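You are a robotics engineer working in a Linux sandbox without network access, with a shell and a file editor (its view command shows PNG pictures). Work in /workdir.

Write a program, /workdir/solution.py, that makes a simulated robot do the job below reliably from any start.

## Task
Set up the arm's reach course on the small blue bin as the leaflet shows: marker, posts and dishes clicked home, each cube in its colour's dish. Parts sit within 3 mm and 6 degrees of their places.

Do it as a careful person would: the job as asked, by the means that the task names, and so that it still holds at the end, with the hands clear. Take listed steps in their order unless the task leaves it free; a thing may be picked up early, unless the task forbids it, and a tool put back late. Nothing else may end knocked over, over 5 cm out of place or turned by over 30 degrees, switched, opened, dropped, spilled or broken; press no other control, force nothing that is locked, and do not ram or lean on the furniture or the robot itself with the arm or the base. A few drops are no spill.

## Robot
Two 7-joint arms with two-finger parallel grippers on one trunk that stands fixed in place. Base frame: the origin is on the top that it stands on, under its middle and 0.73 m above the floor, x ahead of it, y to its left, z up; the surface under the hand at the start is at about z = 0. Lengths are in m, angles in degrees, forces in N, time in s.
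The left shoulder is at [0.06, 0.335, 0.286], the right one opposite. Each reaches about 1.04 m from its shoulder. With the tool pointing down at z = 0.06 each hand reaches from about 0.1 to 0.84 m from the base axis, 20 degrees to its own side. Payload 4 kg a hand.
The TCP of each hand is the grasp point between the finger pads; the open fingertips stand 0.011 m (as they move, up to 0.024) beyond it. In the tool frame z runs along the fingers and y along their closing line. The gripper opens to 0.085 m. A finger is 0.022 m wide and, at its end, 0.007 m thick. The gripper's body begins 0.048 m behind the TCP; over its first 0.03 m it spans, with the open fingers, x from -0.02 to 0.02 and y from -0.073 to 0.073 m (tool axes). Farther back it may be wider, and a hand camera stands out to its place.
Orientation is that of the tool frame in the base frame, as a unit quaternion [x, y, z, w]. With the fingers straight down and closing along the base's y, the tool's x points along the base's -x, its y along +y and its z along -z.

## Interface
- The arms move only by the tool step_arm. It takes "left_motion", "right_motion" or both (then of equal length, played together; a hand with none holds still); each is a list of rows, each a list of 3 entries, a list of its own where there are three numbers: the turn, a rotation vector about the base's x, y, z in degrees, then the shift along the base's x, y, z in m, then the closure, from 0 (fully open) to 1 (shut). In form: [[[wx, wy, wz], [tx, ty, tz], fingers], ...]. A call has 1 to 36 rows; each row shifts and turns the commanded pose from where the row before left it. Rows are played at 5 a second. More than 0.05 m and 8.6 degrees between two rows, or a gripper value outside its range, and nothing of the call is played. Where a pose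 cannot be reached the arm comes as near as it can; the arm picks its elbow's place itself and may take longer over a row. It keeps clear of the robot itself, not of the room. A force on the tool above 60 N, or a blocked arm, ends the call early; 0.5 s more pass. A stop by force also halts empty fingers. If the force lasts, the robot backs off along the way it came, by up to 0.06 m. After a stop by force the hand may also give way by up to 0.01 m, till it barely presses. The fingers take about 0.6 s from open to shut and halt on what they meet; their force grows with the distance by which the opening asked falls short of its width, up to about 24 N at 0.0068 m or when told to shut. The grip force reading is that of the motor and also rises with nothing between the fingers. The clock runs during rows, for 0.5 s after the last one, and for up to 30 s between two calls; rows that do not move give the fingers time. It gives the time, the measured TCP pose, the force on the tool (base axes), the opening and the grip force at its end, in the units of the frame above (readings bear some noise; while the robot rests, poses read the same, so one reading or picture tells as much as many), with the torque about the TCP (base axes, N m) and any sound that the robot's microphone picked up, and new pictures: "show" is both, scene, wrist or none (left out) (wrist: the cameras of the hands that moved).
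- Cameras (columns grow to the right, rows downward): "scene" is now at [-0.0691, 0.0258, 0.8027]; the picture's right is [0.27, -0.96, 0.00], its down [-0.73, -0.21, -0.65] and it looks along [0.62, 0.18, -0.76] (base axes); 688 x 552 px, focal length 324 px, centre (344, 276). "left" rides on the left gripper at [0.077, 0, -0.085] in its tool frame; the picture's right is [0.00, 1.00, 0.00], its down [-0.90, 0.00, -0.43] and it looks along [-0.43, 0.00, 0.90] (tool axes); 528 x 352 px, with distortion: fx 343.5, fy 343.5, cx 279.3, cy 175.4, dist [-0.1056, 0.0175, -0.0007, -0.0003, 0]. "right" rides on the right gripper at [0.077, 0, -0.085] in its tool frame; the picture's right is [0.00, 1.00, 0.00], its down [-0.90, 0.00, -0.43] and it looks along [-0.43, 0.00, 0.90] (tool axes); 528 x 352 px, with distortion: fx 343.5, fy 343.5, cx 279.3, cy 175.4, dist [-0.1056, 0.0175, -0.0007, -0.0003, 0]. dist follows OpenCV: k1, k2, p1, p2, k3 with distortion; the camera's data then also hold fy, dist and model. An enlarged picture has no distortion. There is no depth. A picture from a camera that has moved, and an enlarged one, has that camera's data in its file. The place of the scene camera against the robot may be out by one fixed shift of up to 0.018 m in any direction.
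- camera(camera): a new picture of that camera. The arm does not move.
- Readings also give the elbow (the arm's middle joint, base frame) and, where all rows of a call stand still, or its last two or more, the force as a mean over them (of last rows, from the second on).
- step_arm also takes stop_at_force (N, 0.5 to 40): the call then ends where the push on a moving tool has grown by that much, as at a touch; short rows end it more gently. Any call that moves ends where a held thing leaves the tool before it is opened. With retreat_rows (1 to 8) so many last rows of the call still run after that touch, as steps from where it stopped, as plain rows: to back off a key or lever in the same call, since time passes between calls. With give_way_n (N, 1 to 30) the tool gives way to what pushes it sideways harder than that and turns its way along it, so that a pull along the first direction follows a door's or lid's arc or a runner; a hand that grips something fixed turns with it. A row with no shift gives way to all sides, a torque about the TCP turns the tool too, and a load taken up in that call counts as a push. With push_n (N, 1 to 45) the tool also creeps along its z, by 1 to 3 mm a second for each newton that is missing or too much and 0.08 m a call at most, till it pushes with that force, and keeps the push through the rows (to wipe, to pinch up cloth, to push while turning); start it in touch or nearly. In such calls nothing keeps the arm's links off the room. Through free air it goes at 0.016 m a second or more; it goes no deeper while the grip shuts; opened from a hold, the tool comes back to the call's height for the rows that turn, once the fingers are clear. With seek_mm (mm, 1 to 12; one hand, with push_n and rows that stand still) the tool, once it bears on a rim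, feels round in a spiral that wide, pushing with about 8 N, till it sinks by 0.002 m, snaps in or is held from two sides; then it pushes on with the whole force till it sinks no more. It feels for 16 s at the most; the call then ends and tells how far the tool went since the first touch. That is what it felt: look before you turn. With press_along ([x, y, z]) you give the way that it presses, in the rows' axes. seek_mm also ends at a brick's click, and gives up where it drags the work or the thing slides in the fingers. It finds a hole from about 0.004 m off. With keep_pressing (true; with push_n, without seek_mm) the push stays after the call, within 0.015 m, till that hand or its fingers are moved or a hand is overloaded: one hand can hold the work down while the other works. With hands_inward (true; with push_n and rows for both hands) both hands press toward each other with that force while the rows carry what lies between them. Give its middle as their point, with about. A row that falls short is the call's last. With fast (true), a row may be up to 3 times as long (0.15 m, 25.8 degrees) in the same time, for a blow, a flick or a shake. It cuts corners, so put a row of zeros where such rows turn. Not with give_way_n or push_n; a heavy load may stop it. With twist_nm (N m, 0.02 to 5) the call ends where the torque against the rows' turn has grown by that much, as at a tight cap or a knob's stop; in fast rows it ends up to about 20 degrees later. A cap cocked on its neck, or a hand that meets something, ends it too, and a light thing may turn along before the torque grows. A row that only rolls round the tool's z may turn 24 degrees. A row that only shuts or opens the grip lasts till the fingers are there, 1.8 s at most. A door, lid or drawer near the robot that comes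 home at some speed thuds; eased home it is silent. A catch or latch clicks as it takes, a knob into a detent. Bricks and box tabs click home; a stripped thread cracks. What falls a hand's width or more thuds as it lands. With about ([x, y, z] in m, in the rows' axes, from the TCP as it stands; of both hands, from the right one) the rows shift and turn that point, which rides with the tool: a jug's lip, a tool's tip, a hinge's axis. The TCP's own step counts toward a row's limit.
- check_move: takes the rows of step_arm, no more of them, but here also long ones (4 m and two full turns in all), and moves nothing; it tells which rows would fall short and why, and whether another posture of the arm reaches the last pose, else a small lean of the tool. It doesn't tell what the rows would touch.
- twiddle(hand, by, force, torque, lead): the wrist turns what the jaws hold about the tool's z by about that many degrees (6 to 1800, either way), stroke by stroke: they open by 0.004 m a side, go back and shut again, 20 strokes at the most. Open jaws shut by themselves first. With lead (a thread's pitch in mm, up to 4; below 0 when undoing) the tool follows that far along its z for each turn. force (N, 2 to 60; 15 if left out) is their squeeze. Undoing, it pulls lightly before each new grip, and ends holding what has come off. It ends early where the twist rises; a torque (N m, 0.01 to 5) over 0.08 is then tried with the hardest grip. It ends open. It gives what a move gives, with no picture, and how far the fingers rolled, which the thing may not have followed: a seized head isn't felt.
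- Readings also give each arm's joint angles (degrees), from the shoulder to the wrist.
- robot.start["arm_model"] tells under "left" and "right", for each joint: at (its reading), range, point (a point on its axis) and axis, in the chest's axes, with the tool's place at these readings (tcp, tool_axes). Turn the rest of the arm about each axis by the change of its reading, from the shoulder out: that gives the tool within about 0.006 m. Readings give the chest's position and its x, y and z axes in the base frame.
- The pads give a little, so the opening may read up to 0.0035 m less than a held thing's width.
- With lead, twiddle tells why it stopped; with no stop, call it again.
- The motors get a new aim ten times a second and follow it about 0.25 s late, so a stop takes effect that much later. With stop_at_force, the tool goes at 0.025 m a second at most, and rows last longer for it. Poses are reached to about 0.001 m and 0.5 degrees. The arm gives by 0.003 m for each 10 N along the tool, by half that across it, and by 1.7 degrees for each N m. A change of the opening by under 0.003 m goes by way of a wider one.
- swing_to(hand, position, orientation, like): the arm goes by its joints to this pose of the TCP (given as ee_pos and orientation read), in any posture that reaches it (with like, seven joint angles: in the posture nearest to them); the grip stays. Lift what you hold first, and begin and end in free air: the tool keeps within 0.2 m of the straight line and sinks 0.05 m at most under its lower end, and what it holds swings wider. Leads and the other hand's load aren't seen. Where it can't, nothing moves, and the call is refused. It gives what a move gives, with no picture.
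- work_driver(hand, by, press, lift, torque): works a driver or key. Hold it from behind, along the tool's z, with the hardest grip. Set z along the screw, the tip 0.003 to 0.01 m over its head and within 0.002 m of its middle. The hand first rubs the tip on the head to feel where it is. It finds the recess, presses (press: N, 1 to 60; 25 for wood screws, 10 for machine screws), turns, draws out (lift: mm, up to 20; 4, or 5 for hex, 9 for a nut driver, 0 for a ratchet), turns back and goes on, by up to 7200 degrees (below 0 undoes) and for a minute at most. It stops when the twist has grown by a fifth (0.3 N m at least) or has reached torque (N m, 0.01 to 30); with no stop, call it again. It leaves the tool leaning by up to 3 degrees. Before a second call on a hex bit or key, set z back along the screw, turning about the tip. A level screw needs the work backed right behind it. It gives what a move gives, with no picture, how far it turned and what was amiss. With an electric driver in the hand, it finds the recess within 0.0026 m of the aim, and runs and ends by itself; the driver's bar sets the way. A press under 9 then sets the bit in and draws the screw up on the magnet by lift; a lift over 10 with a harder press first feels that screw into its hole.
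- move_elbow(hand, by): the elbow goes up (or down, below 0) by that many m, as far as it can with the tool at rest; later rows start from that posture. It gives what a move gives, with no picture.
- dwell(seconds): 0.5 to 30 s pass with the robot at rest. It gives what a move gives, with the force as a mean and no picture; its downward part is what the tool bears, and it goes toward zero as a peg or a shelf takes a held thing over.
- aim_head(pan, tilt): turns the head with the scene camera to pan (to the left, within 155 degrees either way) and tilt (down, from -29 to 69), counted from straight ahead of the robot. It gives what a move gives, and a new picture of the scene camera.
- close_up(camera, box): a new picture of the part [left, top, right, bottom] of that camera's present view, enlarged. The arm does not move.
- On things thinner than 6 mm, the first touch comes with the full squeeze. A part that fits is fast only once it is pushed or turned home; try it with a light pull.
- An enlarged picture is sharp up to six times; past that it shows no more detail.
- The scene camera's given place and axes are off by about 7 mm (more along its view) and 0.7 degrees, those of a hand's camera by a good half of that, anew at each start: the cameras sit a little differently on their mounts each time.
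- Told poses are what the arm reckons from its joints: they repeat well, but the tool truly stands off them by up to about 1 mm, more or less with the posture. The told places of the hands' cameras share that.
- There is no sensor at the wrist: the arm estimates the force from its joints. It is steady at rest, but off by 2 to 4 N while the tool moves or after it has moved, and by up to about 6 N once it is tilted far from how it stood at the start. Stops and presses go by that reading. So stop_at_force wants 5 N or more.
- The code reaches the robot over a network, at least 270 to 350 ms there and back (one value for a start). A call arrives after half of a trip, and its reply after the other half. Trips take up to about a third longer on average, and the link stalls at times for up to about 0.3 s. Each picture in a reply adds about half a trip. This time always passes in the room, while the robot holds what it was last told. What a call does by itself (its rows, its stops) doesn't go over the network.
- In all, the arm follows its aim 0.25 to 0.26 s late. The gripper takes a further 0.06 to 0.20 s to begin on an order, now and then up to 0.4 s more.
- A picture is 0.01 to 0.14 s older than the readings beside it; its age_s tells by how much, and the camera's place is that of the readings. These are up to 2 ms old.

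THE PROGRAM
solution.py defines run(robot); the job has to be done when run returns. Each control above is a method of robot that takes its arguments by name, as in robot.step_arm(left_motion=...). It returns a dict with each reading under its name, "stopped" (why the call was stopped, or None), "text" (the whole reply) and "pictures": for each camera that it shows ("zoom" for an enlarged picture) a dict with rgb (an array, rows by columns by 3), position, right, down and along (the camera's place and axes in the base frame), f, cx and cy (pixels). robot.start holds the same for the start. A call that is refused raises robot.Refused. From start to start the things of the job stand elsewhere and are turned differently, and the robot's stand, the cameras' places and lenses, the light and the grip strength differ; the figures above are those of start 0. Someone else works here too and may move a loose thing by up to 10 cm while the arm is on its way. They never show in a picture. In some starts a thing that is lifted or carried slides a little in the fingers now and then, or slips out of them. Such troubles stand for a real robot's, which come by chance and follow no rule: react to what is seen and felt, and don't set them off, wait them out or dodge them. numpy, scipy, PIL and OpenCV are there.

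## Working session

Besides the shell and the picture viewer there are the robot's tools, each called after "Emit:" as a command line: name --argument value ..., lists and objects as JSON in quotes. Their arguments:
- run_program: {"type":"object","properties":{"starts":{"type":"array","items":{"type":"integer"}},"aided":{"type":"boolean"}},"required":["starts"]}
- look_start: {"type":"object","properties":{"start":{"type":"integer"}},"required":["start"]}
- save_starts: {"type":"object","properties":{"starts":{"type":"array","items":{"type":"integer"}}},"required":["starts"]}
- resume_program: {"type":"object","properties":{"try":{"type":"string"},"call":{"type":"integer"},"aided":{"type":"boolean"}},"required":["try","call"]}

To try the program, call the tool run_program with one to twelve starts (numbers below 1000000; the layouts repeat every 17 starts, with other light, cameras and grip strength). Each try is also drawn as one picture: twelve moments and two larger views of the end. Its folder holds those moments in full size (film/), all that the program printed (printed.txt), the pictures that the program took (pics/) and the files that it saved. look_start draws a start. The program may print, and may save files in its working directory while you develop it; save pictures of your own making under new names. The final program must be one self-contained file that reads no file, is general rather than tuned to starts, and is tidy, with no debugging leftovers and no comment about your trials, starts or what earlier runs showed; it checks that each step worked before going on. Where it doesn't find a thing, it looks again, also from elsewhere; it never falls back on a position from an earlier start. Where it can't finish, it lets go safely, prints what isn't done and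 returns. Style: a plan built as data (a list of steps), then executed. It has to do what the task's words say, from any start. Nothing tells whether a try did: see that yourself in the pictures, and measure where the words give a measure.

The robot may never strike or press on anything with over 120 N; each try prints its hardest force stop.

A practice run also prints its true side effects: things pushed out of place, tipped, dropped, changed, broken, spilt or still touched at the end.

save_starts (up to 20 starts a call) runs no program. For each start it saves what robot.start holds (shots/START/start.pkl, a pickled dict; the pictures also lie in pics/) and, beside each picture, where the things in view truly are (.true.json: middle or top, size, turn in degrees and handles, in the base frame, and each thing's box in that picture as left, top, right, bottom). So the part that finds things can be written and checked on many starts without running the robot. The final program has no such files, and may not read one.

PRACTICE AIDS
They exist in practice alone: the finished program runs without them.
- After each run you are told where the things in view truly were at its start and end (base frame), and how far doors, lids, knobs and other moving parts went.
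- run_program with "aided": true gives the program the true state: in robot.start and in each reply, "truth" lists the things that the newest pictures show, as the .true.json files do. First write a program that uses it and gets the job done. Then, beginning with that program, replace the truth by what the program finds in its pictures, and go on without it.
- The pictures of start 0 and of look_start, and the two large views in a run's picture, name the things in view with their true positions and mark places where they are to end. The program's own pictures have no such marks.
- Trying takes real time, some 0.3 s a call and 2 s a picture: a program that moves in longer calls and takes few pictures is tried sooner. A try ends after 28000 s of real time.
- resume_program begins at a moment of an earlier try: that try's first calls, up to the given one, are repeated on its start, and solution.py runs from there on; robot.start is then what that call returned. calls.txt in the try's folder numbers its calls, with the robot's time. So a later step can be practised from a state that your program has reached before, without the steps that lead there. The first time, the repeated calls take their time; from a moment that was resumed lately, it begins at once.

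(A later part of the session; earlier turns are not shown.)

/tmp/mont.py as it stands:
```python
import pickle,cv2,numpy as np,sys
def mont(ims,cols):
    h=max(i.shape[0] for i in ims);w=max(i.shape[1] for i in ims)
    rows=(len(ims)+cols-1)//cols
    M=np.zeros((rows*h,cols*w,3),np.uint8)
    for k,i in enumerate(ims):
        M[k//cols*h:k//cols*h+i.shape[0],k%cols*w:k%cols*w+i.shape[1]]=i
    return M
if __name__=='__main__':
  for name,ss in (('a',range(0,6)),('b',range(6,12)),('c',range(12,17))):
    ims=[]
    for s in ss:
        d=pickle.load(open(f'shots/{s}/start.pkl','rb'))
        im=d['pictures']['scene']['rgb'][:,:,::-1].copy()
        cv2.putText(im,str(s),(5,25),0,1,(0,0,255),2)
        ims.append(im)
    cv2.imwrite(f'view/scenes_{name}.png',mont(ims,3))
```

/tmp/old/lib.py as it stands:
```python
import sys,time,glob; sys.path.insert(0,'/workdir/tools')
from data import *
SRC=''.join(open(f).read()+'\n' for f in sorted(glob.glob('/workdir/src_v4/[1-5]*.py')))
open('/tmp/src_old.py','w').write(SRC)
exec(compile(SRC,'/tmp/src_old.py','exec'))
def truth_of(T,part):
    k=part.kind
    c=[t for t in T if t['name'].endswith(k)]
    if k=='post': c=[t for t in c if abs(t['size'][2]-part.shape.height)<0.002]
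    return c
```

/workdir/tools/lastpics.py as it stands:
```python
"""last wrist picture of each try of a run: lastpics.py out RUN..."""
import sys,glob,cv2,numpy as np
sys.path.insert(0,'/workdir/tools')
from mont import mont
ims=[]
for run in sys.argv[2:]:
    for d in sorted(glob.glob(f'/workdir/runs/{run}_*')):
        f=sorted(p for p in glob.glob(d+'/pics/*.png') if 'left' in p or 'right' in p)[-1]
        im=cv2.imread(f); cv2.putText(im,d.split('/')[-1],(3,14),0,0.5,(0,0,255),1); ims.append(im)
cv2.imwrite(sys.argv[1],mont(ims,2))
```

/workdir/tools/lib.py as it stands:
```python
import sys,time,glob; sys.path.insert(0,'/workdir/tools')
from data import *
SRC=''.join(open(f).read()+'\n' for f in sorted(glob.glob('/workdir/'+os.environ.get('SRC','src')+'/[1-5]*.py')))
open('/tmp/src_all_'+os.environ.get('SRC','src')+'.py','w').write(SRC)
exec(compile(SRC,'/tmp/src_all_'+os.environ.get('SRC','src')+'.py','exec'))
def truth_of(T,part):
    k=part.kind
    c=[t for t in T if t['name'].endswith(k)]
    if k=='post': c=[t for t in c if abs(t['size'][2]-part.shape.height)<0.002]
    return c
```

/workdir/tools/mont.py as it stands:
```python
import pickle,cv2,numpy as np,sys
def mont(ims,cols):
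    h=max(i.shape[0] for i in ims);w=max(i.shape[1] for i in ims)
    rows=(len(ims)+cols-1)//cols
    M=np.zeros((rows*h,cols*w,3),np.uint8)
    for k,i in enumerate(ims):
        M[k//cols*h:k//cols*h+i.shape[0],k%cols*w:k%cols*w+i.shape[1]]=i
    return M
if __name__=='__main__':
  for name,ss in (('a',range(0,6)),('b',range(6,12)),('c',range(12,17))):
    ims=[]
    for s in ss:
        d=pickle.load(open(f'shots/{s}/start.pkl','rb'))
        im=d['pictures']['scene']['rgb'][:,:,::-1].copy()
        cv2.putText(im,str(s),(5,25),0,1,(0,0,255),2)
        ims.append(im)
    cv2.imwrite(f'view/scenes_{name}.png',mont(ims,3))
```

Emit:
run_program --starts '[510,511,512,513,514,515,517,519,521,523,525,526]' --aided false

```text
start 510: the program ran to its end; ended at 648 s after 307 calls; force stops 0; side effects: none; picture: runs/032_start510/film.png
truly, at the start (base frame, m): target cube middle [0.882, 0.341, 0.016], turned 38.0 degrees; target cube middle [0.541, 0.49, 0.016], turned 64.0 degrees; target cube middle [0.921, 0.282, 0.016], turned -104.0 degrees; target cube middle [0.49, 0.428, 0.016], turned 125.0 degrees; start marker middle [0.436, 0.002, 0.015], turned -75.0 degrees; target post middle [0.599, 0.035, 0.025], turned -118.0 degrees; target dish middle [0.696, 0.478, 0.012], turned -50.0 degrees; target post middle [0.453, 0.102, 0.038], turned 40.0 degrees; target dish middle [0.825, 0.267, 0.012], turned 123.0 degrees; target post middle [0.342, 0.235, 0.045], turned 40.0 degrees; target dish middle [0.603, 0.435, 0.012], turned -131.0 degrees; target post middle [0.416, 0.146, 0.052], turned 40.0 degrees; target dish middle [0.77, 0.373, 0.012], turned 23.0 degrees; course leaflet middle [0.309, 0.498, 0.133], turned 34.0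 degrees; post holder middle [0.416, 0.146, 0.009], turned 40.0 degrees; peg plate middle [0.592, 0.228, 0.125], turned 45.0 degrees
truly, at the end (base frame, m): target cube middle [0.592, 0.164, 0.194], turned 45.0 degrees; target cube middle [0.622, 0.26, 0.209], turned 45.0 degrees; target cube middle [0.526, 0.229, 0.223], turned -135.0 degrees; target cube middle [0.526, 0.293, 0.237], turned 135.0 degrees; start marker middle [0.687, 0.195, 0.136], turned -49.0 degrees; target post middle [0.591, 0.163, 0.146], turned -118.0 degrees; target dish middle [0.591, 0.163, 0.173], turned -110.0 degrees; target post middle [0.622, 0.259, 0.153], turned 99.0 degrees; target dish middle [0.622, 0.259, 0.187], turned 154.0 degrees; target post middle [0.526, 0.228, 0.16], turned 9.0 degrees; target dish middle [0.526, 0.228, 0.201], turned -115.0 degrees; target post middle [0.525, 0.293, 0.167], turned 40.0 degrees; target dish middle [0.526, 0.293, 0.215], turned 52.0 degrees; course leaflet middle [0.309, 0.498, 0.133], turned 34.0 degrees
The course is set up.

start 511: the program ran to its end; ended at 711 s after 321 calls; force stops 0; side effects: none; picture: runs/032_start511/film.png
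truly, at the start (base frame, m): target cube middle [0.931, 0.322, 0.016], turned -72.0 degrees; target cube middle [0.549, 0.492, 0.016], turned -139.0 degrees; target cube middle [0.691, 0.522, 0.016], turned 72.0 degrees; target cube middle [0.58, 0.55, 0.016], turned -89.0 degrees; start marker middle [0.7, 0.039, 0.015], turned -62.0 degrees; target post middle [0.386, 0.34, 0.025], turned -109.0 degrees; target dish middle [0.458, 0.413, 0.012], turned 144.0 degrees; target post middle [0.541, 0.033, 0.038], turned 46.0 degrees; target dish middle [0.843, 0.282, 0.012], turned -119.0 degrees; target post middle [0.416, 0.154, 0.045], turned 46.0 degrees; target dish middle [0.741, 0.434, 0.012], turned 146.0 degrees; target post middle [0.499, 0.073, 0.052], turned 46.0 degrees; target dish middle [0.677, 0.373, 0.012], turned 47.0 degrees; post holder middle [0.499, 0.073, 0.009], turned 46.0 degrees; peg plate middle [0.592, 0.228, 0.125], turned 45.0 degrees; small bin lid middle [0.59, 0.23, 0.119], turned 45.0 degrees
truly, at the end (base frame, m): target cube middle [0.591, 0.164, 0.194], turned -44.0 degrees; target cube middle [0.623, 0.259, 0.209], turned -134.0 degrees; target cube middle [0.526, 0.228, 0.223], turned 46.0 degrees; target cube middle [0.525, 0.293, 0.237], turned -134.0 degrees; start marker middle [0.688, 0.195, 0.136], turned -91.0 degrees; target post middle [0.592, 0.164, 0.146], turned -124.0 degrees; target dish middle [0.592, 0.164, 0.173], turned 130.0 degrees; target post middle [0.622, 0.26, 0.153], turned 17.0 degrees; target dish middle [0.622, 0.26, 0.187], turned -104.0 degrees; target post middle [0.526, 0.229, 0.16], turned 61.0 degrees; target dish middle [0.526, 0.229, 0.201], turned 102.0 degrees; target post middle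 [0.525, 0.293, 0.167], turned 92.0 degrees; target dish middle [0.525, 0.293, 0.215], turned -27.0 degrees; course leaflet middle [0.295, 0.539, 0.133], turned 56.0 degrees
The course is set up.

start 512: the program ran to its end; ended at 726 s after 339 calls; force stops 0; side effects: none; picture: runs/032_start512/film.png
truly, at the start (base frame, m): target cube middle [0.891, 0.313, 0.016], turned -115.0 degrees; target cube middle [0.536, 0.556, 0.016], turned 5.0 degrees; target cube middle [0.855, 0.366, 0.016], turned -77.0 degrees; target cube middle [0.748, 0.446, 0.016], turned 92.0 degrees; start marker middle [0.41, 0.038, 0.015], turned -32.0 degrees; target post middle [0.484, -0.005, 0.025], turned -101.0 degrees; target dish middle [0.666, 0.388, 0.012], turned 14.0 degrees; target post middle [0.5, 0.083, 0.038], turned 40.0 degrees; target post middle [0.388, 0.217, 0.045], turned 40.0 degrees; target dish middle [0.596, 0.51, 0.012], turned 11.0 degrees; target post middle [0.462, 0.128, 0.052], turned 40.0 degrees; target dish middle [0.773, 0.335, 0.012], turned -164.0 degrees; course leaflet middle [0.332, 0.585, 0.133], turned 37.0 degrees; peg plate middle [0.592, 0.228, 0.125], turned 45.0 degrees; small bin lid middle [0.59, 0.23, 0.119], turned 45.0 degrees; post holder middle [0.462, 0.128, 0.009], turned 40.0 degrees
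truly, at the end (base frame, m): target cube middle [0.588, 0.165, 0.194], turned -135.0 degrees; target cube middle [0.621, 0.262, 0.209], turned -44.0 degrees; target cube middle [0.524, 0.23, 0.223], turned -134.0 degrees; target cube middle [0.523, 0.294, 0.237], turned 45.0 degrees; start marker middle [0.685, 0.196, 0.136], turned -61.0 degrees; target post middle [0.589, 0.164, 0.146], turned -70.0 degrees; target dish middle [0.589, 0.164, 0.173], turned 2.0 degrees; target post middle [0.62, 0.261, 0.153], turned 56.0 degrees; target dish middle [0.62, 0.261, 0.187], turned 59.0 degrees; target post middle [0.524, 0.23, 0.16], turned -179.0 degrees; target dish middle [0.524, 0.23, 0.201], turned -48.0 degrees; target post middle [0.524, 0.294, 0.167], turned 70.0 degrees; target dish middle [0.524, 0.293, 0.215], turned -103.0 degrees; course leaflet middle [0.332, 0.585, 0.133], turned 37.0 degrees
put in the orange post: the orange post slipped out of the fingers
The course is set up.

start 513: the program ran to its end; ended at 764 s after 338 calls; force stops 0; side effects: none; picture: runs/032_start513/film.png
truly, at the start (base frame, m): target cube middle [0.376, 0.312, 0.016], turned -13.0 degrees; target cube middle [0.02, 0.136, 0.016], turned 114.0 degrees; target cube middle [0.292, 0.337, 0.016], turned -112.0 degrees; target cube middle [0.09, 0.223, 0.016], turned 173.0 degrees; start marker middle [0.117, -0.18, 0.015], turned -49.0 degrees; target post middle [0.107, -0.117, 0.025], turned 33.0 degrees; target dish middle [0.175, 0.367, 0.012], turned -145.0 degrees; target post middle [0.355, -0.105, 0.038], turned 91.0 degrees; target dish middle [0.462, 0.286, 0.012], turned 92.0 degrees; target post middle [0.181, -0.109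, 0.045], turned 91.0 degrees; target dish middle [0.193, 0.268, 0.012], turned 114.0 degrees; target post middle [0.297, -0.106, 0.052], turned 91.0 degrees; target dish middle [0.366, 0.232, 0.012], turned 84.0 degrees; peg plate middle [0.258, 0.08, 0.125], turned 90.0 degrees; small bin lid middle [0.255, 0.08, 0.119], turned 90.0 degrees; small bin middle [0.255, 0.08, 0.063], turned 90.0 degrees
truly, at the end (base frame, m): target cube middle [0.303, 0.034, 0.194], turned -89.0 degrees; target cube middle [0.256, 0.122, 0.209], turned 1.0 degrees; target cube middle [0.211, 0.032, 0.222], turned -180.0 degrees; target cube middle [0.164, 0.077, 0.237], turned 0.0 degrees; start marker middle [0.348, 0.126, 0.136], turned -4.0 degrees; target post middle [0.304, 0.035, 0.146], turned 33.0 degrees; target dish middle [0.304, 0.035, 0.173], turned -129.0 degrees; target post middle [0.256, 0.124, 0.153], turned 122.0 degrees; target dish middle [0.256, 0.125, 0.187], turned 94.0 degrees; target post middle [0.212, 0.033, 0.16], turned 121.0 degrees; target dish middle [0.212, 0.033, 0.201], turned 116.0 degrees; target post middle [0.165, 0.078, 0.167], turned 77.0 degrees; target dish middle [0.165, 0.078, 0.215], turned -5.0 degrees; wheel roller middle [0.143, -0.597, 0.02], turned 90.0 degrees; wheel roller middle [0.143, -0.649, 0.02], turned 90.0 degrees; power plug middle [0.247, 0.589, 0.008], turned 90.0 degrees
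The course is set up.

start 514: the program ran to its end; ended at 688 s after 331 calls; force stops 0; side effects: none; picture: runs/032_start514/film.png
truly, at the start (base frame, m): target cube middle [0.9, 0.291, 0.016], turned 169.0 degrees; target cube middle [0.653, 0.573, 0.016], turned 71.0 degrees; target cube middle [0.673, 0.368, 0.016], turned -138.0 degrees; target cube middle [0.729, 0.492, 0.016], turned 21.0 degrees; start marker middle [0.558, 0.052, 0.015], turned 134.0 degrees; target post middle [0.418, -0.054, 0.025], turned -82.0 degrees; target dish middle [0.723, 0.406, 0.012], turned -46.0 degrees; target post middle [0.497, 0.01, 0.038], turned 44.0 degrees; target dish middle [0.826, 0.243, 0.012], turned -73.0 degrees; target post middle [0.377, 0.136, 0.045], turned 44.0 degrees; target dish middle [0.639, 0.477, 0.012], turned 116.0 degrees; target post middle [0.457, 0.052, 0.052], turned 44.0 degrees; target dish middle [0.793, 0.353, 0.012], turned 128.0 degrees; course leaflet middle [0.324, 0.542, 0.133], turned 60.0 degrees; peg plate middle [0.592, 0.228, 0.125], turned 45.0 degrees; small bin lid middle [0.59, 0.23, 0.119], turned 45.0 degrees
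truly, at the end (base frame, m): target cube middle [0.593, 0.167, 0.194], turned 136.0 degrees; target cube middle [0.622, 0.263, 0.209], turned 46.0 degrees; target cube middle [0.528, 0.23, 0.222], turned -44.0 degrees; target cube middle [0.525, 0.295, 0.237], turned 46.0 degrees; start marker middle [0.688, 0.199, 0.136], turned 135.0 degrees; target post middle [0.593, 0.167, 0.146], turned -49.0 degrees; target dish middle [0.593, 0.167, 0.173], turned -86.0 degrees; target post middle [0.623, 0.263, 0.153], turned 89.0 degrees; target dish middle [0.623, 0.263, 0.187], turned -102.0 degrees; target post middle [0.527, 0.231, 0.16], turned 30.0 degrees; target dish middle [0.527, 0.231, 0.201], turned 71.0 degrees; target post middle [0.525, 0.295, 0.167], turned 44.0 degrees; target dish middle [0.525, 0.295, 0.215], turned 48.0 degrees; course leaflet middle [0.324, 0.542, 0.133], turned 60.0 degrees
put in the pink dish: the pink dish slipped out of the fingers
The course is set up.

start 515: the program ran to its end; ended at 605 s after 295 calls; force stops 0; side effects: none; picture: runs/032_start515/film.png
truly, at the start (base frame, m): target cube middle [0.845, 0.269, 0.016], turned -70.0 degrees; target cube middle [0.462, 0.452, 0.016], turned -86.0 degrees; target cube middle [0.651, 0.425, 0.016], turned 179.0 degrees; target cube middle [0.866, 0.335, 0.016], turned 77.0 degrees; start marker middle [0.518, 0.004, 0.015], turned 68.0 degrees; target post middle [0.599, -0.018, 0.025], turned -89.0 degrees; target dish middle [0.724, 0.381, 0.012], turned -13.0 degrees; target post middle [0.43, 0.132, 0.038], turned 39.0 degrees; target dish middle [0.755, 0.501, 0.012], turned 17.0 degrees; target post middle [0.321, 0.267, 0.045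], turned 39.0 degrees; target dish middle [0.584, 0.483, 0.012], turned -107.0 degrees; target post middle [0.394, 0.177, 0.052], turned 39.0 degrees; target dish middle [0.76, 0.28, 0.012], turned 34.0 degrees; course leaflet middle [0.296, 0.49, 0.133], turned 46.0 degrees; peg plate middle [0.592, 0.228, 0.125], turned 45.0 degrees; small bin lid middle [0.59, 0.23, 0.119], turned 45.0 degrees
truly, at the end (base frame, m): target cube middle [0.589, 0.165, 0.194], turned -46.0 degrees; target cube middle [0.621, 0.26, 0.209], turned -135.0 degrees; target cube middle [0.525, 0.23, 0.223], turned 134.0 degrees; target cube middle [0.525, 0.294, 0.237], turned 44.0 degrees; start marker middle [0.686, 0.194, 0.136], turned 82.0 degrees; target post middle [0.59, 0.164, 0.146], turned -59.0 degrees; target dish middle [0.59, 0.164, 0.173], turned -13.0 degrees; target post middle [0.622, 0.26, 0.153], turned 38.0 degrees; target dish middle [0.622, 0.26, 0.187], turned 17.0 degrees; target post middle [0.525, 0.23, 0.16], turned 68.0 degrees; target dish middle [0.526, 0.23, 0.201], turned -107.0 degrees; target post middle [0.525, 0.294, 0.167], turned 83.0 degrees; target dish middle [0.525, 0.295, 0.215], turned 34.0 degrees; course leaflet middle [0.307, 0.486, 0.133], turned 47.0 degrees
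The course is set up.

start 517: the program ran to its end; ended at 664 s after 309 calls; force stops 0; side effects: none; picture: runs/032_start517/film.png
truly, at the start (base frame, m): target cube middle [0.809, 0.404, 0.016], turned -122.0 degrees; target cube middle [0.575, 0.67, 0.016], turned -175.0 degrees; target cube middle [0.635, 0.571, 0.016], turned -28.0 degrees; target cube middle [0.653, 0.372, 0.016], turned -49.0 degrees; start marker middle [0.192, 0.17, 0.015], turned -177.0 degrees; target post middle [0.329, 0.433, 0.025], turned -43.0 degrees; target dish middle [0.715, 0.342, 0.012], turned 52.0 degrees; target post middle [0.447, 0.16, 0.038], turned 45.0 degrees; target dish middle [0.812, 0.294, 0.012], turned -13.0 degrees; target post middle [0.324, 0.283, 0.045], turned 45.0 degrees; target dish middle [0.657, 0.474, 0.012], turned 140.0 degrees; target post middle [0.406, 0.201, 0.052], turned 45.0 degrees; target dish middle [0.538, 0.56, 0.012], turned -47.0 degrees; peg plate middle [0.522, 0.298, 0.125], turned 45.0 degrees; small bin lid middle [0.52, 0.301, 0.119], turned 45.0 degrees; post holder middle [0.406, 0.201, 0.009], turned 45.0 degrees
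truly, at the end (base frame, m): target cube middle [0.519, 0.234, 0.194], turned -135.0 degrees; target cube middle [0.55, 0.329, 0.209], turned 135.0 degrees; target cube middle [0.454, 0.297, 0.223], turned -45.0 degrees; target cube middle [0.452, 0.361, 0.237], turned 45.0 degrees; start marker middle [0.615, 0.266, 0.136], turned -56.0 degrees; target post middle [0.519, 0.234, 0.146], turned -58.0 degrees; target dish middle [0.519, 0.234, 0.173], turned 25.0 degrees; target post middle [0.55, 0.33, 0.153], turned 60.0 degrees; target dish middle [0.55, 0.33, 0.187], turned 32.0 degrees; target post middle [0.454, 0.298, 0.16], turned 45.0 degrees; target dish middle [0.454, 0.298, 0.201], turned 148.0 degrees; target post middle [0.453, 0.362, 0.167], turned 78.0 degrees; target dish middle [0.453, 0.362, 0.215], turned -77.0 degrees; course leaflet middle [0.251, 0.606, 0.133], turned 59.0 degrees
put in the orange dish: the orange dish slipped out of the fingers
The course is set up.

start 519: the program ran to its end; ended at 601 s after 284 calls; force stops 0; side effects: none; picture: runs/032_start519/film.png
truly, at the start (base frame, m): target cube middle [0.612, 0.618, 0.016], turned 42.0 degrees; target cube middle [0.555, 0.562, 0.016], turned 54.0 degrees; target cube middle [0.868, 0.376, 0.016], turned 16.0 degrees; target cube middle [0.496, 0.53, 0.016], turned 26.0 degrees; start marker middle [0.528, 0.055, 0.015], turned -120.0 degrees; target post middle [0.371, 0.072, 0.025], turned -110.0 degrees; target dish middle [0.75, 0.473, 0.012], turned 44.0 degrees; target post middle [0.432, 0.129, 0.038], turned 43.0 degrees; target dish middle [0.824, 0.308, 0.012], turned -107.0 degrees; target post middle [0.314, 0.257, 0.045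], turned 43.0 degrees; target dish middle [0.655, 0.437, 0.012], turned -16.0 degrees; target post middle [0.393, 0.171, 0.052], turned 43.0 degrees; target dish middle [0.73, 0.365, 0.012], turned 149.0 degrees; post holder middle [0.393, 0.171, 0.009], turned 43.0 degrees; peg plate middle [0.557, 0.263, 0.125], turned 45.0 degrees; course leaflet middle [0.232, 0.575, 0.133], turned 28.0 degrees
truly, at the end (base frame, m): target cube middle [0.556, 0.198, 0.194], turned 46.0 degrees; target cube middle [0.586, 0.294, 0.209], turned 46.0 degrees; target cube middle [0.491, 0.262, 0.223], turned -44.0 degrees; target cube middle [0.489, 0.327, 0.236], turned 45.0 degrees; start marker middle [0.652, 0.229, 0.136], turned -105.0 degrees; target post middle [0.556, 0.198, 0.146], turned -111.0 degrees; target dish middle [0.556, 0.198, 0.173], turned 0.0 degrees; target post middle [0.586, 0.294, 0.153], turned 43.0 degrees; target dish middle [0.586, 0.294, 0.187], turned -90.0 degrees; target post middle [0.49, 0.262, 0.16], turned 28.0 degrees; target dish middle [0.491, 0.262, 0.201], turned -61.0 degrees; target post middle [0.489, 0.327, 0.167], turned 57.0 degrees; target dish middle [0.49, 0.327, 0.215], turned 89.0 degrees; course leaflet middle [0.232, 0.575, 0.133], turned 28.0 degrees
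The course is set up.

start 521: the program ran to its end; ended at 751 s after 369 calls; force stops 0; side effects: none; picture: runs/032_start521/film.png
truly, at the start (base frame, m): target cube middle [0.895, 0.275, 0.016], turned -130.0 degrees; target cube middle [0.572, 0.476, 0.016], turned -172.0 degrees; target cube middle [0.838, 0.379, 0.016], turned 118.0 degrees; target cube middle [0.694, 0.53, 0.016], turned 137.0 degrees; start marker middle [0.254, 0.291, 0.015], turned -133.0 degrees; target post middle [0.432, 0.386, 0.025], turned -156.0 degrees; target dish middle [0.734, 0.418, 0.012], turned 38.0 degrees; target post middle [0.447, 0.102, 0.038], turned 35.0 degrees; target dish middle [0.809, 0.268, 0.012], turned 131.0 degrees; target post middle [0.347, 0.244, 0.045], turned 35.0 degrees; target dish middle [0.631, 0.433, 0.012], turned 155.0 degrees; target post middle [0.414, 0.149, 0.052], turned 35.0 degrees; target dish middle [0.735, 0.307, 0.012], turned 49.0 degrees; course leaflet middle [0.363, 0.568, 0.133], turned 30.0 degrees; post holder middle [0.414, 0.149, 0.009], turned 35.0 degrees; peg plate middle [0.592, 0.228, 0.125], turned 45.0 degrees
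truly, at the end (base frame, m): target cube middle [0.594, 0.161, 0.195], turned -133.0 degrees; target cube middle [0.623, 0.257, 0.209], turned 46.0 degrees; target cube middle [0.528, 0.225, 0.222], turned 136.0 degrees; target cube middle [0.526, 0.289, 0.237], turned 135.0 degrees; start marker middle [0.689, 0.194, 0.136], turned -31.0 degrees; target post middle [0.593, 0.162, 0.146], turned -155.0 degrees; target dish middle [0.593, 0.162, 0.173], turned 5.0 degrees; target post middle [0.623, 0.258, 0.153], turned 38.0 degrees; target dish middle [0.623, 0.258, 0.187], turned 147.0 degrees; target post middle [0.527, 0.226, 0.16], turned 21.0 degrees; target dish middle [0.527, 0.226, 0.201], turned 111.0 degrees; target post middle [0.526, 0.29, 0.167], turned 36.0 degrees; target dish middle [0.527, 0.29, 0.215], turned 41.0 degrees; course leaflet middle [0.363, 0.568, 0.133], turned 30.0 degrees
The course is set up.

start 523: the program ran to its end; ended at 944 s after 418 calls; force stops 0; side effects: none; picture: runs/032_start523/film.png
truly, at the start (base frame, m): target cube middle [0.667, 0.376, 0.016], turned -172.0 degrees; target cube middle [0.71, 0.542, 0.016], turned -86.0 degrees; target cube middle [0.573, 0.559, 0.016], turned 31.0 degrees; start marker middle [0.373, -0.006, 0.015], turned -109.0 degrees; target post middle [0.436, 0.186, 0.025], turned -81.0 degrees; target dish middle [0.879, 0.39, 0.012], turned 116.0 degrees; target post middle [0.482, 0.052, 0.038], turned 47.0 degrees; target dish middle [0.719, 0.433, 0.012], turned 58.0 degrees; target post middle [0.355, 0.171, 0.045], turned 47.0 degrees; target dish middle [0.473, 0.432, 0.012], turned -165.0 degrees; target post middle [0.439, 0.092, 0.052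], turned 47.0 degrees; target dish middle [0.661, 0.487, 0.012], turned -148.0 degrees; post holder middle [0.439, 0.092, 0.009], turned 47.0 degrees; peg plate middle [0.592, 0.228, 0.125], turned 45.0 degrees; small bin lid middle [0.59, 0.23, 0.119], turned 45.0 degrees; course leaflet middle [0.38, 0.566, 0.133], turned 44.0 degrees
truly, at the end (base frame, m): target cube middle [0.59, 0.162, 0.194], turned -134.0 degrees; target cube middle [0.622, 0.258, 0.208], turned -134.0 degrees; target cube middle [0.526, 0.228, 0.223], turned 136.0 degrees; target cube middle [0.525, 0.292, 0.237], turned 46.0 degrees; start marker middle [0.688, 0.195, 0.136], turned -123.0 degrees; target post middle [0.592, 0.163, 0.146], turned -95.0 degrees; target dish middle [0.592, 0.163, 0.173], turned 71.0 degrees; target post middle [0.622, 0.259, 0.153], turned 48.0 degrees; target dish middle [0.622, 0.259, 0.187], turned 28.0 degrees; target post middle [0.526, 0.227, 0.16], turned 34.0 degrees; target dish middle [0.527, 0.227, 0.201], turned -179.0 degrees; target post middle [0.526, 0.292, 0.167], turned -130.0 degrees; target dish middle [0.526, 0.291, 0.215], turned -137.0 degrees; course leaflet middle [0.38, 0.566, 0.133], turned 44.0 degrees
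put in the pink post: the pink post slipped out of the fingers
put in the pink post: the pink post slipped out of the fingers
put in the pink post: the pink post slipped out of the fingers
The course is set up.

start 525: the program ran to its end; ended at 605 s after 294 calls; force stops 0; side effects: none; picture: runs/032_start525/film.png
truly, at the start (base frame, m): target cube middle [0.905, 0.327, 0.016], turned -173.0 degrees; target cube middle [0.652, 0.541, 0.016], turned 22.0 degrees; target cube middle [0.804, 0.35, 0.016], turned 2.0 degrees; target cube middle [0.639, 0.47, 0.016], turned -67.0 degrees; start marker middle [0.555, 0.056, 0.015], turned 131.0 degrees; target post middle [0.333, 0.251, 0.025], turned 96.0 degrees; target dish middle [0.698, 0.411, 0.012], turned 57.0 degrees; target post middle [0.494, 0.03, 0.038], turned 45.0 degrees; target dish middle [0.848, 0.251, 0.012], turned 94.0 degrees; target post middle [0.371, 0.153, 0.045], turned 45.0 degrees; target dish middle [0.501, 0.495, 0.012], turned -176.0 degrees; target post middle [0.453, 0.071, 0.052], turned 45.0 degrees; target dish middle [0.729, 0.331, 0.012], turned 42.0 degrees; course leaflet middle [0.339, 0.571, 0.133], turned 44.0 degrees; post holder middle [0.453, 0.071, 0.009], turned 45.0 degrees; peg plate middle [0.592, 0.228, 0.125], turned 45.0 degrees
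truly, at the end (base frame, m): target cube middle [0.589, 0.161, 0.194], turned 135.0 degrees; target cube middle [0.621, 0.258, 0.209], turned -45.0 degrees; target cube middle [0.525, 0.225, 0.223], turned -45.0 degrees; target cube middle [0.523, 0.29, 0.237], turned -45.0 degrees; start marker middle [0.686, 0.192, 0.136], turned 147.0 degrees; target post middle [0.59, 0.161, 0.146], turned 67.0 degrees; target dish middle [0.59, 0.161, 0.173], turned 43.0 degrees; target post middle [0.621, 0.257, 0.153], turned 60.0 degrees; target dish middle [0.621, 0.257, 0.187], turned 68.0 degrees; target post middle [0.525, 0.226, 0.16], turned 45.0 degrees; target dish middle [0.525, 0.226, 0.201], turned 169.0 degrees; target post middle [0.524, 0.29, 0.167], turned 90.0 degrees; target dish middle [0.524, 0.29, 0.215], turned 42.0 degrees; course leaflet middle [0.339, 0.571, 0.133], turned 44.0 degrees
The course is set up.

start 526: the program ran to its end; ended at 633 s after 304 calls; force stops 0; side effects: none; picture: runs/032_start526/film.png
truly, at the start (base frame, m): target cube middle [0.662, 0.506, 0.016], turned 48.0 degrees; target cube middle [0.822, 0.415, 0.016], turned -5.0 degrees; target cube middle [0.708, 0.46, 0.016], turned -124.0 degrees; start marker middle [0.749, 0.221, 0.015], turned -16.0 degrees; target post middle [0.255, 0.287, 0.025], turned 160.0 degrees; target dish middle [0.61, 0.448, 0.012], turned 35.0 degrees; target post middle [0.486, 0.097, 0.038], turned 39.0 degrees; target dish middle [0.754, 0.367, 0.012], turned -54.0 degrees; target post middle [0.376, 0.232, 0.045], turned 39.0 degrees; target dish middle [0.543, 0.557, 0.012], turned 31.0 degrees; target post middle [0.449, 0.142, 0.052], turned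 39.0 degrees; target dish middle [0.67, 0.59, 0.012], turned -29.0 degrees; post holder middle [0.449, 0.142, 0.009], turned 39.0 degrees; peg plate middle [0.522, 0.298, 0.125], turned 45.0 degrees; course leaflet middle [0.203, 0.591, 0.133], turned 46.0 degrees; small bin lid middle [0.52, 0.301, 0.119], turned 45.0 degrees
truly, at the end (base frame, m): target cube middle [0.52, 0.235, 0.194], turned 136.0 degrees; target cube middle [0.549, 0.331, 0.209], turned 46.0 degrees; target cube middle [0.455, 0.298, 0.222], turned -44.0 degrees; target cube middle [0.453, 0.362, 0.237], turned -135.0 degrees; start marker middle [0.616, 0.266, 0.136], turned 13.0 degrees; target post middle [0.52, 0.234, 0.146], turned 116.0 degrees; target dish middle [0.52, 0.234, 0.173], turned 22.0 degrees; target post middle [0.55, 0.33, 0.153], turned 55.0 degrees; target dish middle [0.551, 0.33, 0.187], turned -38.0 degrees; target post middle [0.454, 0.299, 0.16], turned 40.0 degrees; target dish middle [0.455, 0.299, 0.201], turned -18.0 degrees; target post middle [0.453, 0.363, 0.167], turned 55.0 degrees; target dish middle [0.453, 0.362, 0.215], turned 3.0 degrees; course leaflet middle [0.203, 0.591, 0.133], turned 46.0 degrees
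The course is set up.
```

```bash
cd /workdir && cat tools/offs.py && OMP_NUM_THREADS=1 python3 tools/offs.py <<'EOF'
510: 592 164 194 45 622 260 209 45 526 229 223 -135 526 293 237 135 687 195 136 591 163 146 591 163 173 622 259 153 622 259 187 526 228 160 526 228 201 525 293 167 526 293 215
511: 591 164 194 -44 623 259 209 -134 526 228 223 46 525 293 237 -134 688 195 136 592 164 146 592 164 173 622 260 153 622 260 187 526 229 160 526 229 201 525 293 167 525 293 215
512: 588 165 194 -135 621 262 209 -44 524 230 223 -134 523 294 237 45 685 196 136 589 164 146 589 164 173 620 261 153 620 261 187 524 230 160 524 230 201 524 294 167 524 293 215
513: 303 34 194 -89 256 122 209 1 211 32 222 -180 164 77 237 0 348 126 136 304 35 146 304 35 173 256 124 153 256 125 187 212 33 160 212 33 201 165 78 167 165 78 215
514: 593 167 194 136 622 263 209 46 528 230 222 -44 525 295 237 46 688 199 136 593 167 146 593 167 173 623 263 153 623 263 187 527 231 160 527 231 201 525 295 167 525 295 215
515: 589 165 194 -46 621 260 209 -135 525 230 223 134 525 294 237 44 686 194 136 590 164 146 590 164 173 622 260 153 622 260 187 525 230 160 526 230 201 525 294 167 525 295 215
517: 519 234 194 -135 550 329 209 135 454 297 223 -45 452 361 237 45 615 266 136 519 234 146 519 234 173 550 330 153 550 330 187 454 298 160 454 298 201 453 362 167 453 362 215
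519: 556 198 194 46 586 294 209 46 491 262 223 -44 489 327 236 45 652 229 136 556 198 146 556 198 173 586 294 153 586 294 187 490 262 160 491 262 201 489 327 167 490 327 215
521: 594 161 195 -133 623 257 209 46 528 225 222 136 526 289 237 135 689 194 136 593 162 146 593 162 173 623 258 153 623 258 187 527 226 160 527 226 201 526 290 167 527 290 215
523: 590 162 194 -134 622 258 208 -134 526 228 223 136 525 292 237 46 688 195 136 592 163 146 592 163 173 622 259 153 622 259 187 526 227 160 527 227 201 526 292 167 526 291 215
525: 589 161 194 135 621 258 209 -45 525 225 223 -45 523 290 237 -45 686 192 136 590 161 146 590 161 173 621 257 153 621 257 187 525 226 160 525 226 201 524 290 167 524 290 215
526: 520 235 194 136 549 331 209 46 455 298 222 -44 453 362 237 -135 616 266 136 520 234 146 520 234 173 550 330 153 551 330 187 454 299 160 455 299 201 453 363 167 453 362 215
EOF
OMP_NUM_THREADS=1 python3 tools/lastpics.py view/last.png 032; ls runs/032_start515; cat runs/032_start515/printed.txt
```

```text
"""offs.py < lines 'start: cubes(4 x y z yaw) marker(x y z) posts/dishes(8 x y z)': offsets against a plate fitted to marker and posts"""
import sys,numpy as np
H=np.array([(1,-2),(-1,-1),(1,0),(-1,1),(0,2)])*[45,46.]
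for l in sys.stdin:
    if ':' not in l: continue
    s,v=l.split(':'); v=np.array(v.split(),float)
    C=v[:16].reshape(4,4); M=v[16:19]; PD=v[19:].reshape(4,2,3)
    P=np.vstack([M[:2],PD[:,0,:2]]); a,b=H-H.mean(0),P-P.mean(0)
    th=np.arctan2((a[:,0]*b[:,1]-a[:,1]*b[:,0]).sum(),(a*b).sum()); R=np.array([[np.cos(th),-np.sin(th)],[np.sin(th),np.cos(th)]])
    G=a@R.T+P.mean(0); z=np.arange(4)
    peg=np.linalg.norm(np.c_[P-G,np.r_[M[2]-136,PD[:,0,2]-146-7*z]],axis=1)
    dish=np.linalg.norm(np.c_[PD[:,1,:2]-G[1:],PD[:,1,2]-173-14*z],axis=1)
    cube=np.linalg.norm(np.c_[C[:,:2]-G[1:],C[:,2]-194.5-14*z],axis=1)
    print(s,'plate yaw %.1f'%np.degrees(th),'worst mm: pegs %.1f dishes %.1f cubes %.1f'%(peg.max(),dish.max(),cube.max()),'cube turn %.1f'%np.abs((C[:,3]-np.degrees(th)+45)%90-45).max())
510 plate yaw 45.1 worst mm: pegs 0.5 dishes 1.1 cubes 1.3 cube turn 0.1
511 plate yaw 45.2 worst mm: pegs 0.5 dishes 0.4 cubes 1.4 cube turn 0.8
512 plate yaw 44.9 worst mm: pegs 0.7 dishes 1.3 cubes 1.5 cube turn 1.1
513 plate yaw 91.1 worst mm: pegs 0.5 dishes 0.8 cubes 2.3 cube turn 1.1
514 plate yaw 45.8 worst mm: pegs 0.5 dishes 0.5 cubes 1.5 cube turn 0.2
515 plate yaw 44.4 worst mm: pegs 0.4 dishes 0.9 cubes 1.3 cube turn 0.6
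517 plate yaw 45.5 worst mm: pegs 0.6 dishes 0.6 cubes 1.7 cube turn 0.5
519 plate yaw 45.4 worst mm: pegs 0.5 dishes 0.9 cubes 0.9 cube turn 0.6
521 plate yaw 45.7 worst mm: pegs 0.4 dishes 1.3 cubes 1.4 cube turn 1.3
523 plate yaw 45.4 worst mm: pegs 0.8 dishes 1.1 cubes 2.2 cube turn 0.6
525 plate yaw 45.1 worst mm: pegs 0.2 dishes 0.2 cubes 1.2 cube turn 0.1
526 plate yaw 45.4 worst mm: pegs 0.5 dishes 1.0 cubes 1.4 cube turn 0.6
calls.txt
film
film.png
pics
printed.txt
solution.py
The course is set up.
```

View /workdir/view/last.png

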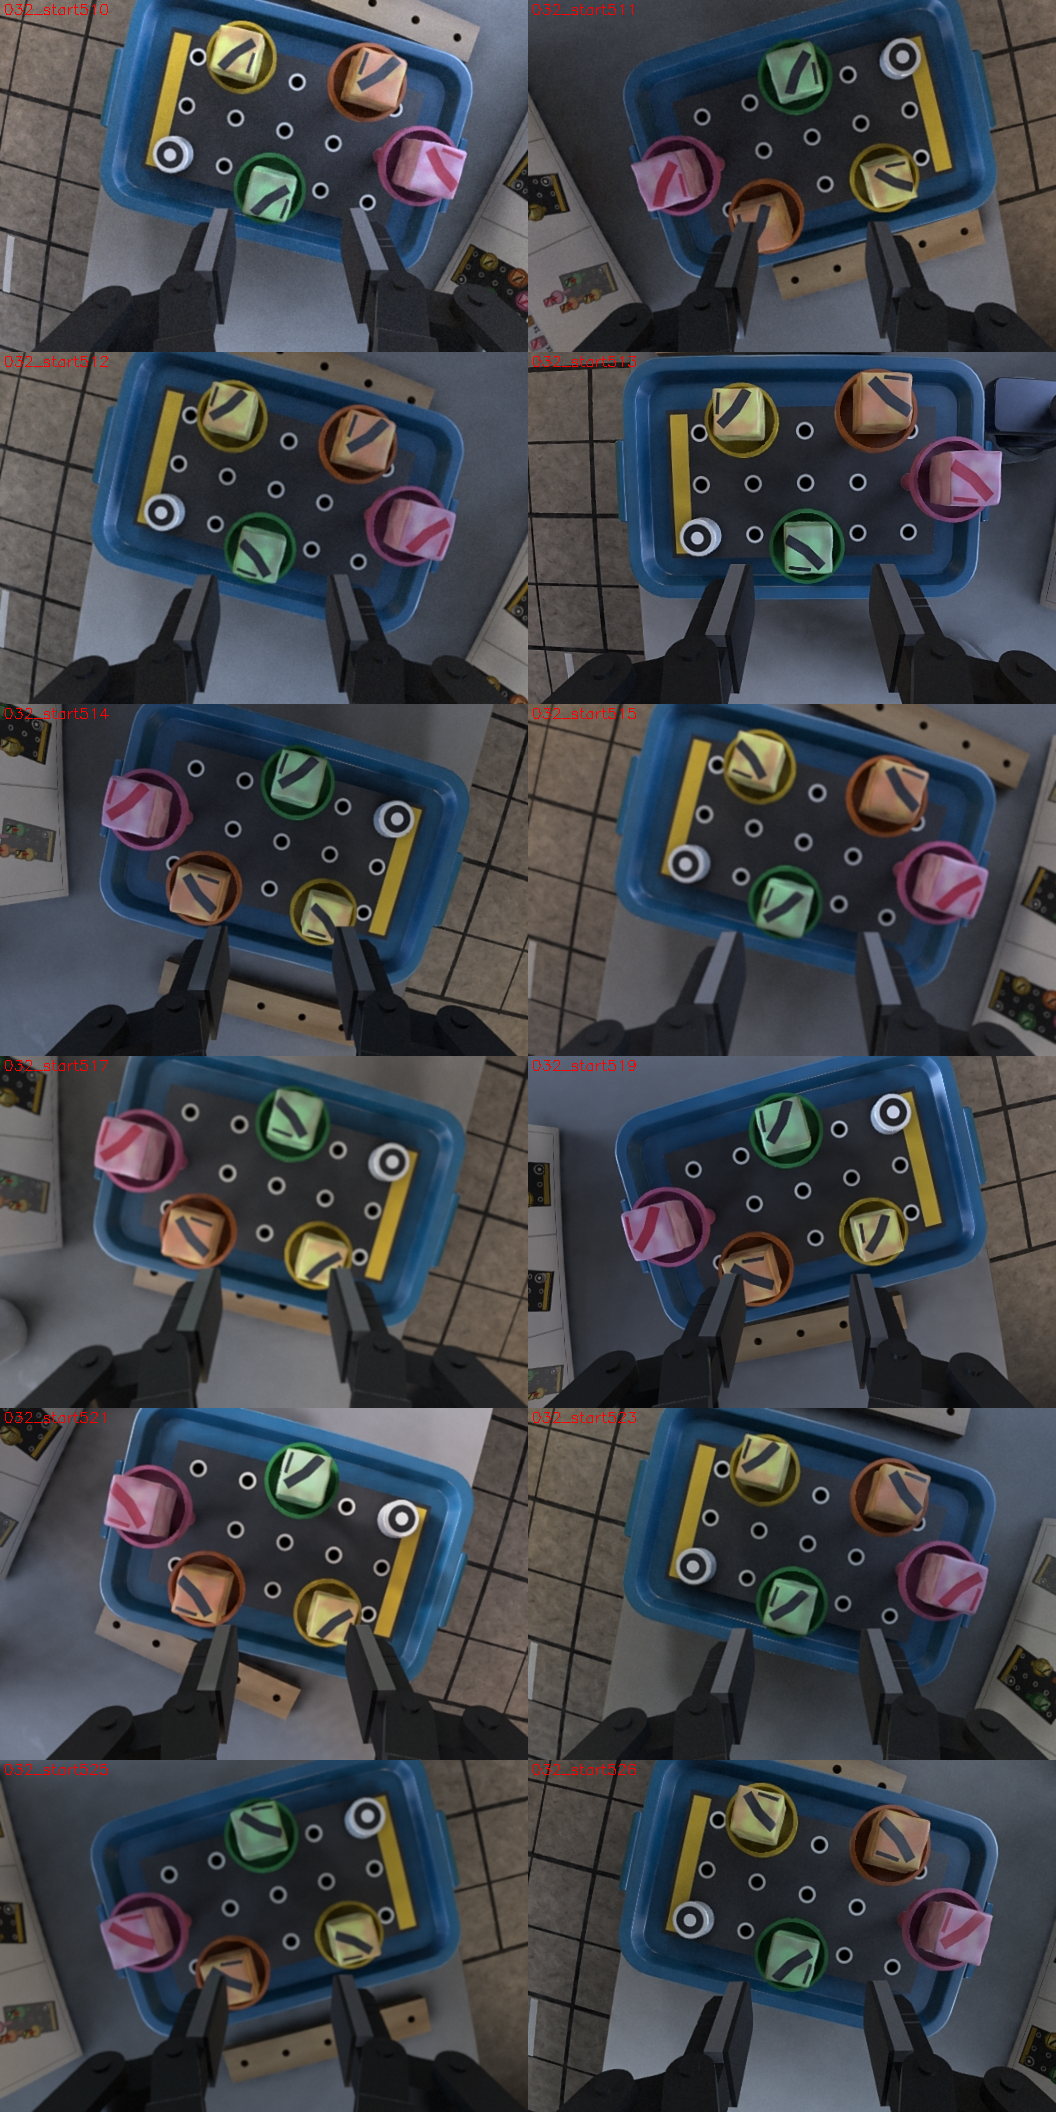

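View /workdir/runs/032_start515/film.png

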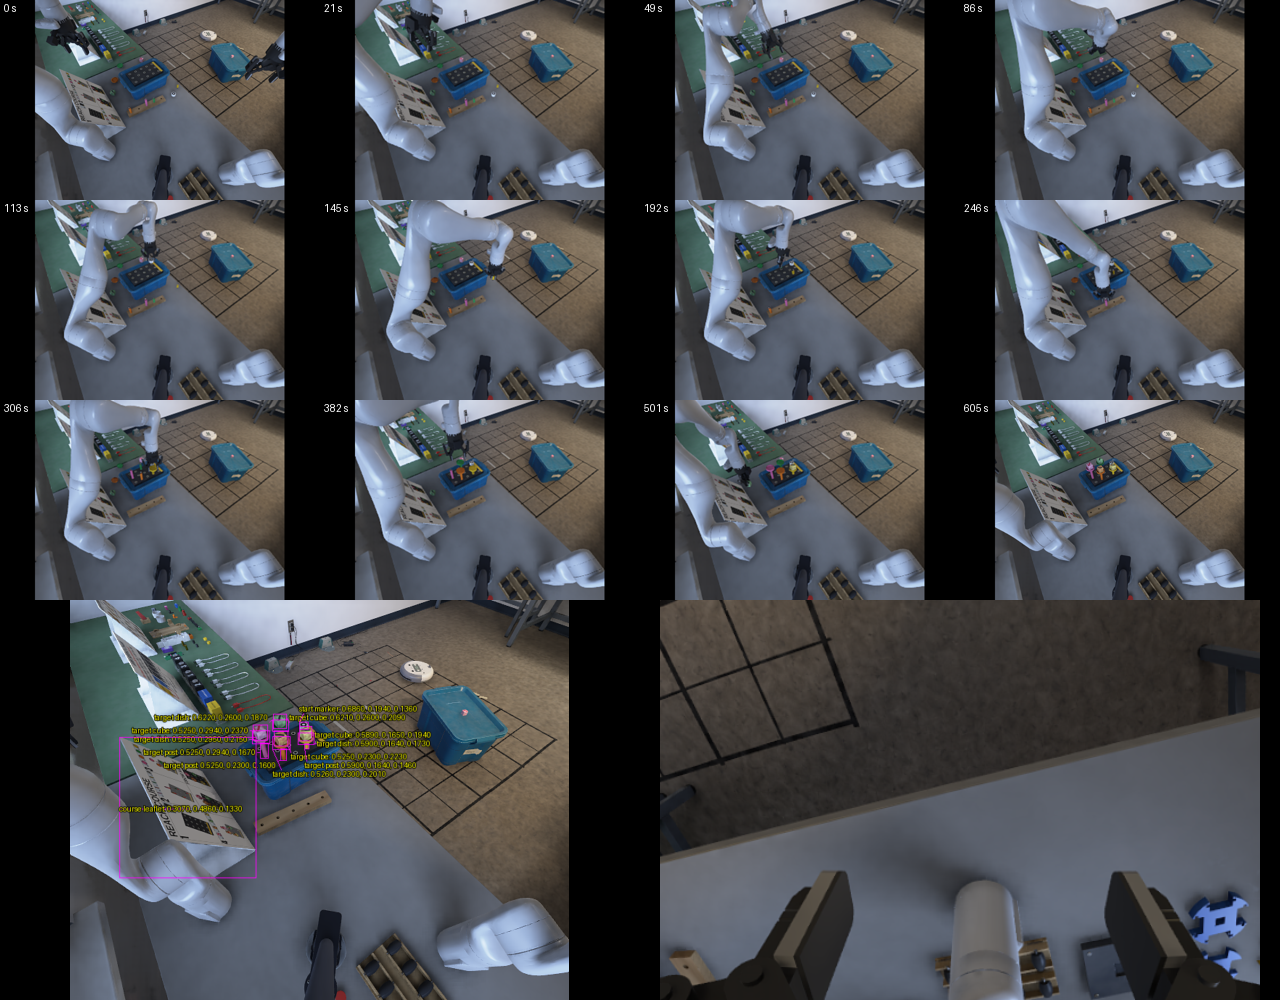

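```bash
cd /workdir && ls runs/032_start515/film; ls runs/032_start515/pics | head -30; head -30 runs/032_start515/calls.txt | cut -c1-200; cat tools/rp.py
```

```text
00_0s.png
01_21s.png
02_49s.png
03_86s.png
04_113s.png
05_145s.png
06_192s.png
07_246s.png
08_306s.png
09_382s.png
10_501s.png
11_605s.png
000_left.json
000_left.png
000_right.json
000_right.png
000_scene.json
000_scene.png
004_scene.json
004_scene.png
005_zoom.json
005_zoom.png
010_left.json
010_left.png
012_left.json
012_left.png
018_left.json
018_left.png
025_left.json
025_left.png
027_left.json
027_left.png
030_left.json
030_left.png
033_left.json
033_left.png
038_left.json
038_left.png
041_left.json
041_left.png
045_left.json
045_left.png
1 4.7 s swing_to
2 9.4 s swing_to
3 9.7 s camera
4 10.3 s close_up
5 16.1 s swing_to
6 21.2 s swing_to
7 21.5 s camera
8 26.1 s swing_to
9 26.4 s camera
10 32.5 s swing_to
11 37.9 s swing_to
12 38.2 s camera
13 43.9 s swing_to
14 49.2 s swing_to
15 54.6 s swing_to
16 54.9 s camera
17 59.4 s swing_to
18 59.7 s camera
19 63.5 s swing_to
20 63.8 s camera
21 71.8 s swing_to
22 72.1 s camera
23 85.8 s step_arm
24 88.5 s swing_to
25 90.4 s swing_to
26 90.7 s camera
27 94.9 s step_arm
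28 95.2 s camera
29 98.2 s step_arm
30 100.1 s step_arm
"""offline replay of a clean run's pictures"""
import sys,os,json; sys.path.insert(0,'/workdir/tools')
from lib import *
from mont import mont
class _R: Refused=KeyError
def pics(run):
    out={}
    for f in glob.glob(f'/workdir/runs/{run}/pics/*.png'):
        b=os.path.basename(f)[:-4]; n,cam=b.split('_')
        if cam in('left','right') and int(n)>0: out[int(n)]=(f,cam)
    return dict(sorted(out.items()))
def pic(f):
    j=json.load(open(f[:-4]+'.json')); j['rgb']=cv2.imread(f)[...,::-1].copy(); return j
def tool_of(p):
    told=make_pose(np.stack([p[k] for k in ('right','down','along')],1),p['position'])
    T=told@np.linalg.inv(make_pose(CAMERA_AXES,CAMERA_PLACE)); T[:3,:3]=Rotation.from_matrix(T[:3,:3]).as_matrix(); return T
class Run:
    def __init__(s,run,plate_xy,cal=6):
        s.run=run; s.P=pics(run); lay=int(run.split('start')[1])%17
        r=_R(); r.start=pickle.load(open(f'/workdir/shots/{lay}/start.pkl','rb'))
        s.J=Job(r); s.W=s.J.world; s.H=s.J.hands; s.W.stay_high=False
        first=list(s.P.items())[:cal+3]; s.side=first[0][1][1]
        s.casts={c:np.median([grey_balance(pic(f)['rgb']) for n,(f,cc) in list(s.P.items()) if cc==c][:15] or [np.ones(3)],0) for c in('left','right')}
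        sight=[]; plate=None; s.mount=np.zeros(7)
        for n,(f,c) in first:
            v=s.view(n)
            if plate is None or len(sight)<1:
                q=find_plate(v,np.array([*plate_xy,PLATE_TOP]))
                if q is None or np.linalg.norm(v.eye-q[:3,3])>0.4: continue
                plate=q
            h,px=match_holes(v,plate)
            if len(h)>=6: sight.append((v,h,px))
            if len(sight)==4: break
        s.W.plate,s.mount,mis=adjust(sight,plate,with_mount=True); s.last_cal=n
        a=[a for a in s.H.arms if a.side==s.side][0]; a.mount=s.mount; a.calibrated=True
        for b in s.H.arms: s.H.state={**s.H.state,b.side+'_joint angles':np.degrees(b.parked[0])}
        s.H.select(a)
        for n,(f,c) in first[:3]:
            L,sc=find_leaflet(s.view(n))
            if sc>1.2: s.W.leaflet=L; break
    def view(s,n,opening=FULL_OPENING):
        f,c=s.P[n]; p=pic(f); m=s.mount if c==s.side else np.zeros(7); v=View(p,m,s.casts[c]); v.tool=shifted(tool_of(p),-m[6]*UP)
        for k in hand_hulls(opening): v.cover(to_world(v.tool,k))
        return v
    def at(s,n,opening=FULL_OPENING):
        v=s.view(n,opening); a=s.H.arm
        s.H.state={**s.H.state,a.side+'_joint angles':np.degrees(a.inverse(v.tool[None])[0][0]),a.side+'_ee_pos':v.tool[:3,3]+a.mount[6]*UP,a.side+'_orientation':Rotation.from_matrix(v.tool[:3,:3]).as_quat(),a.side+'_grip_width':opening}
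        return v
def show(p): return None if p.pose is None else (p.name,round(float(p.score),2),p.middle.round(3).tolist(),round(float(tilt_of(p.pose))))
```

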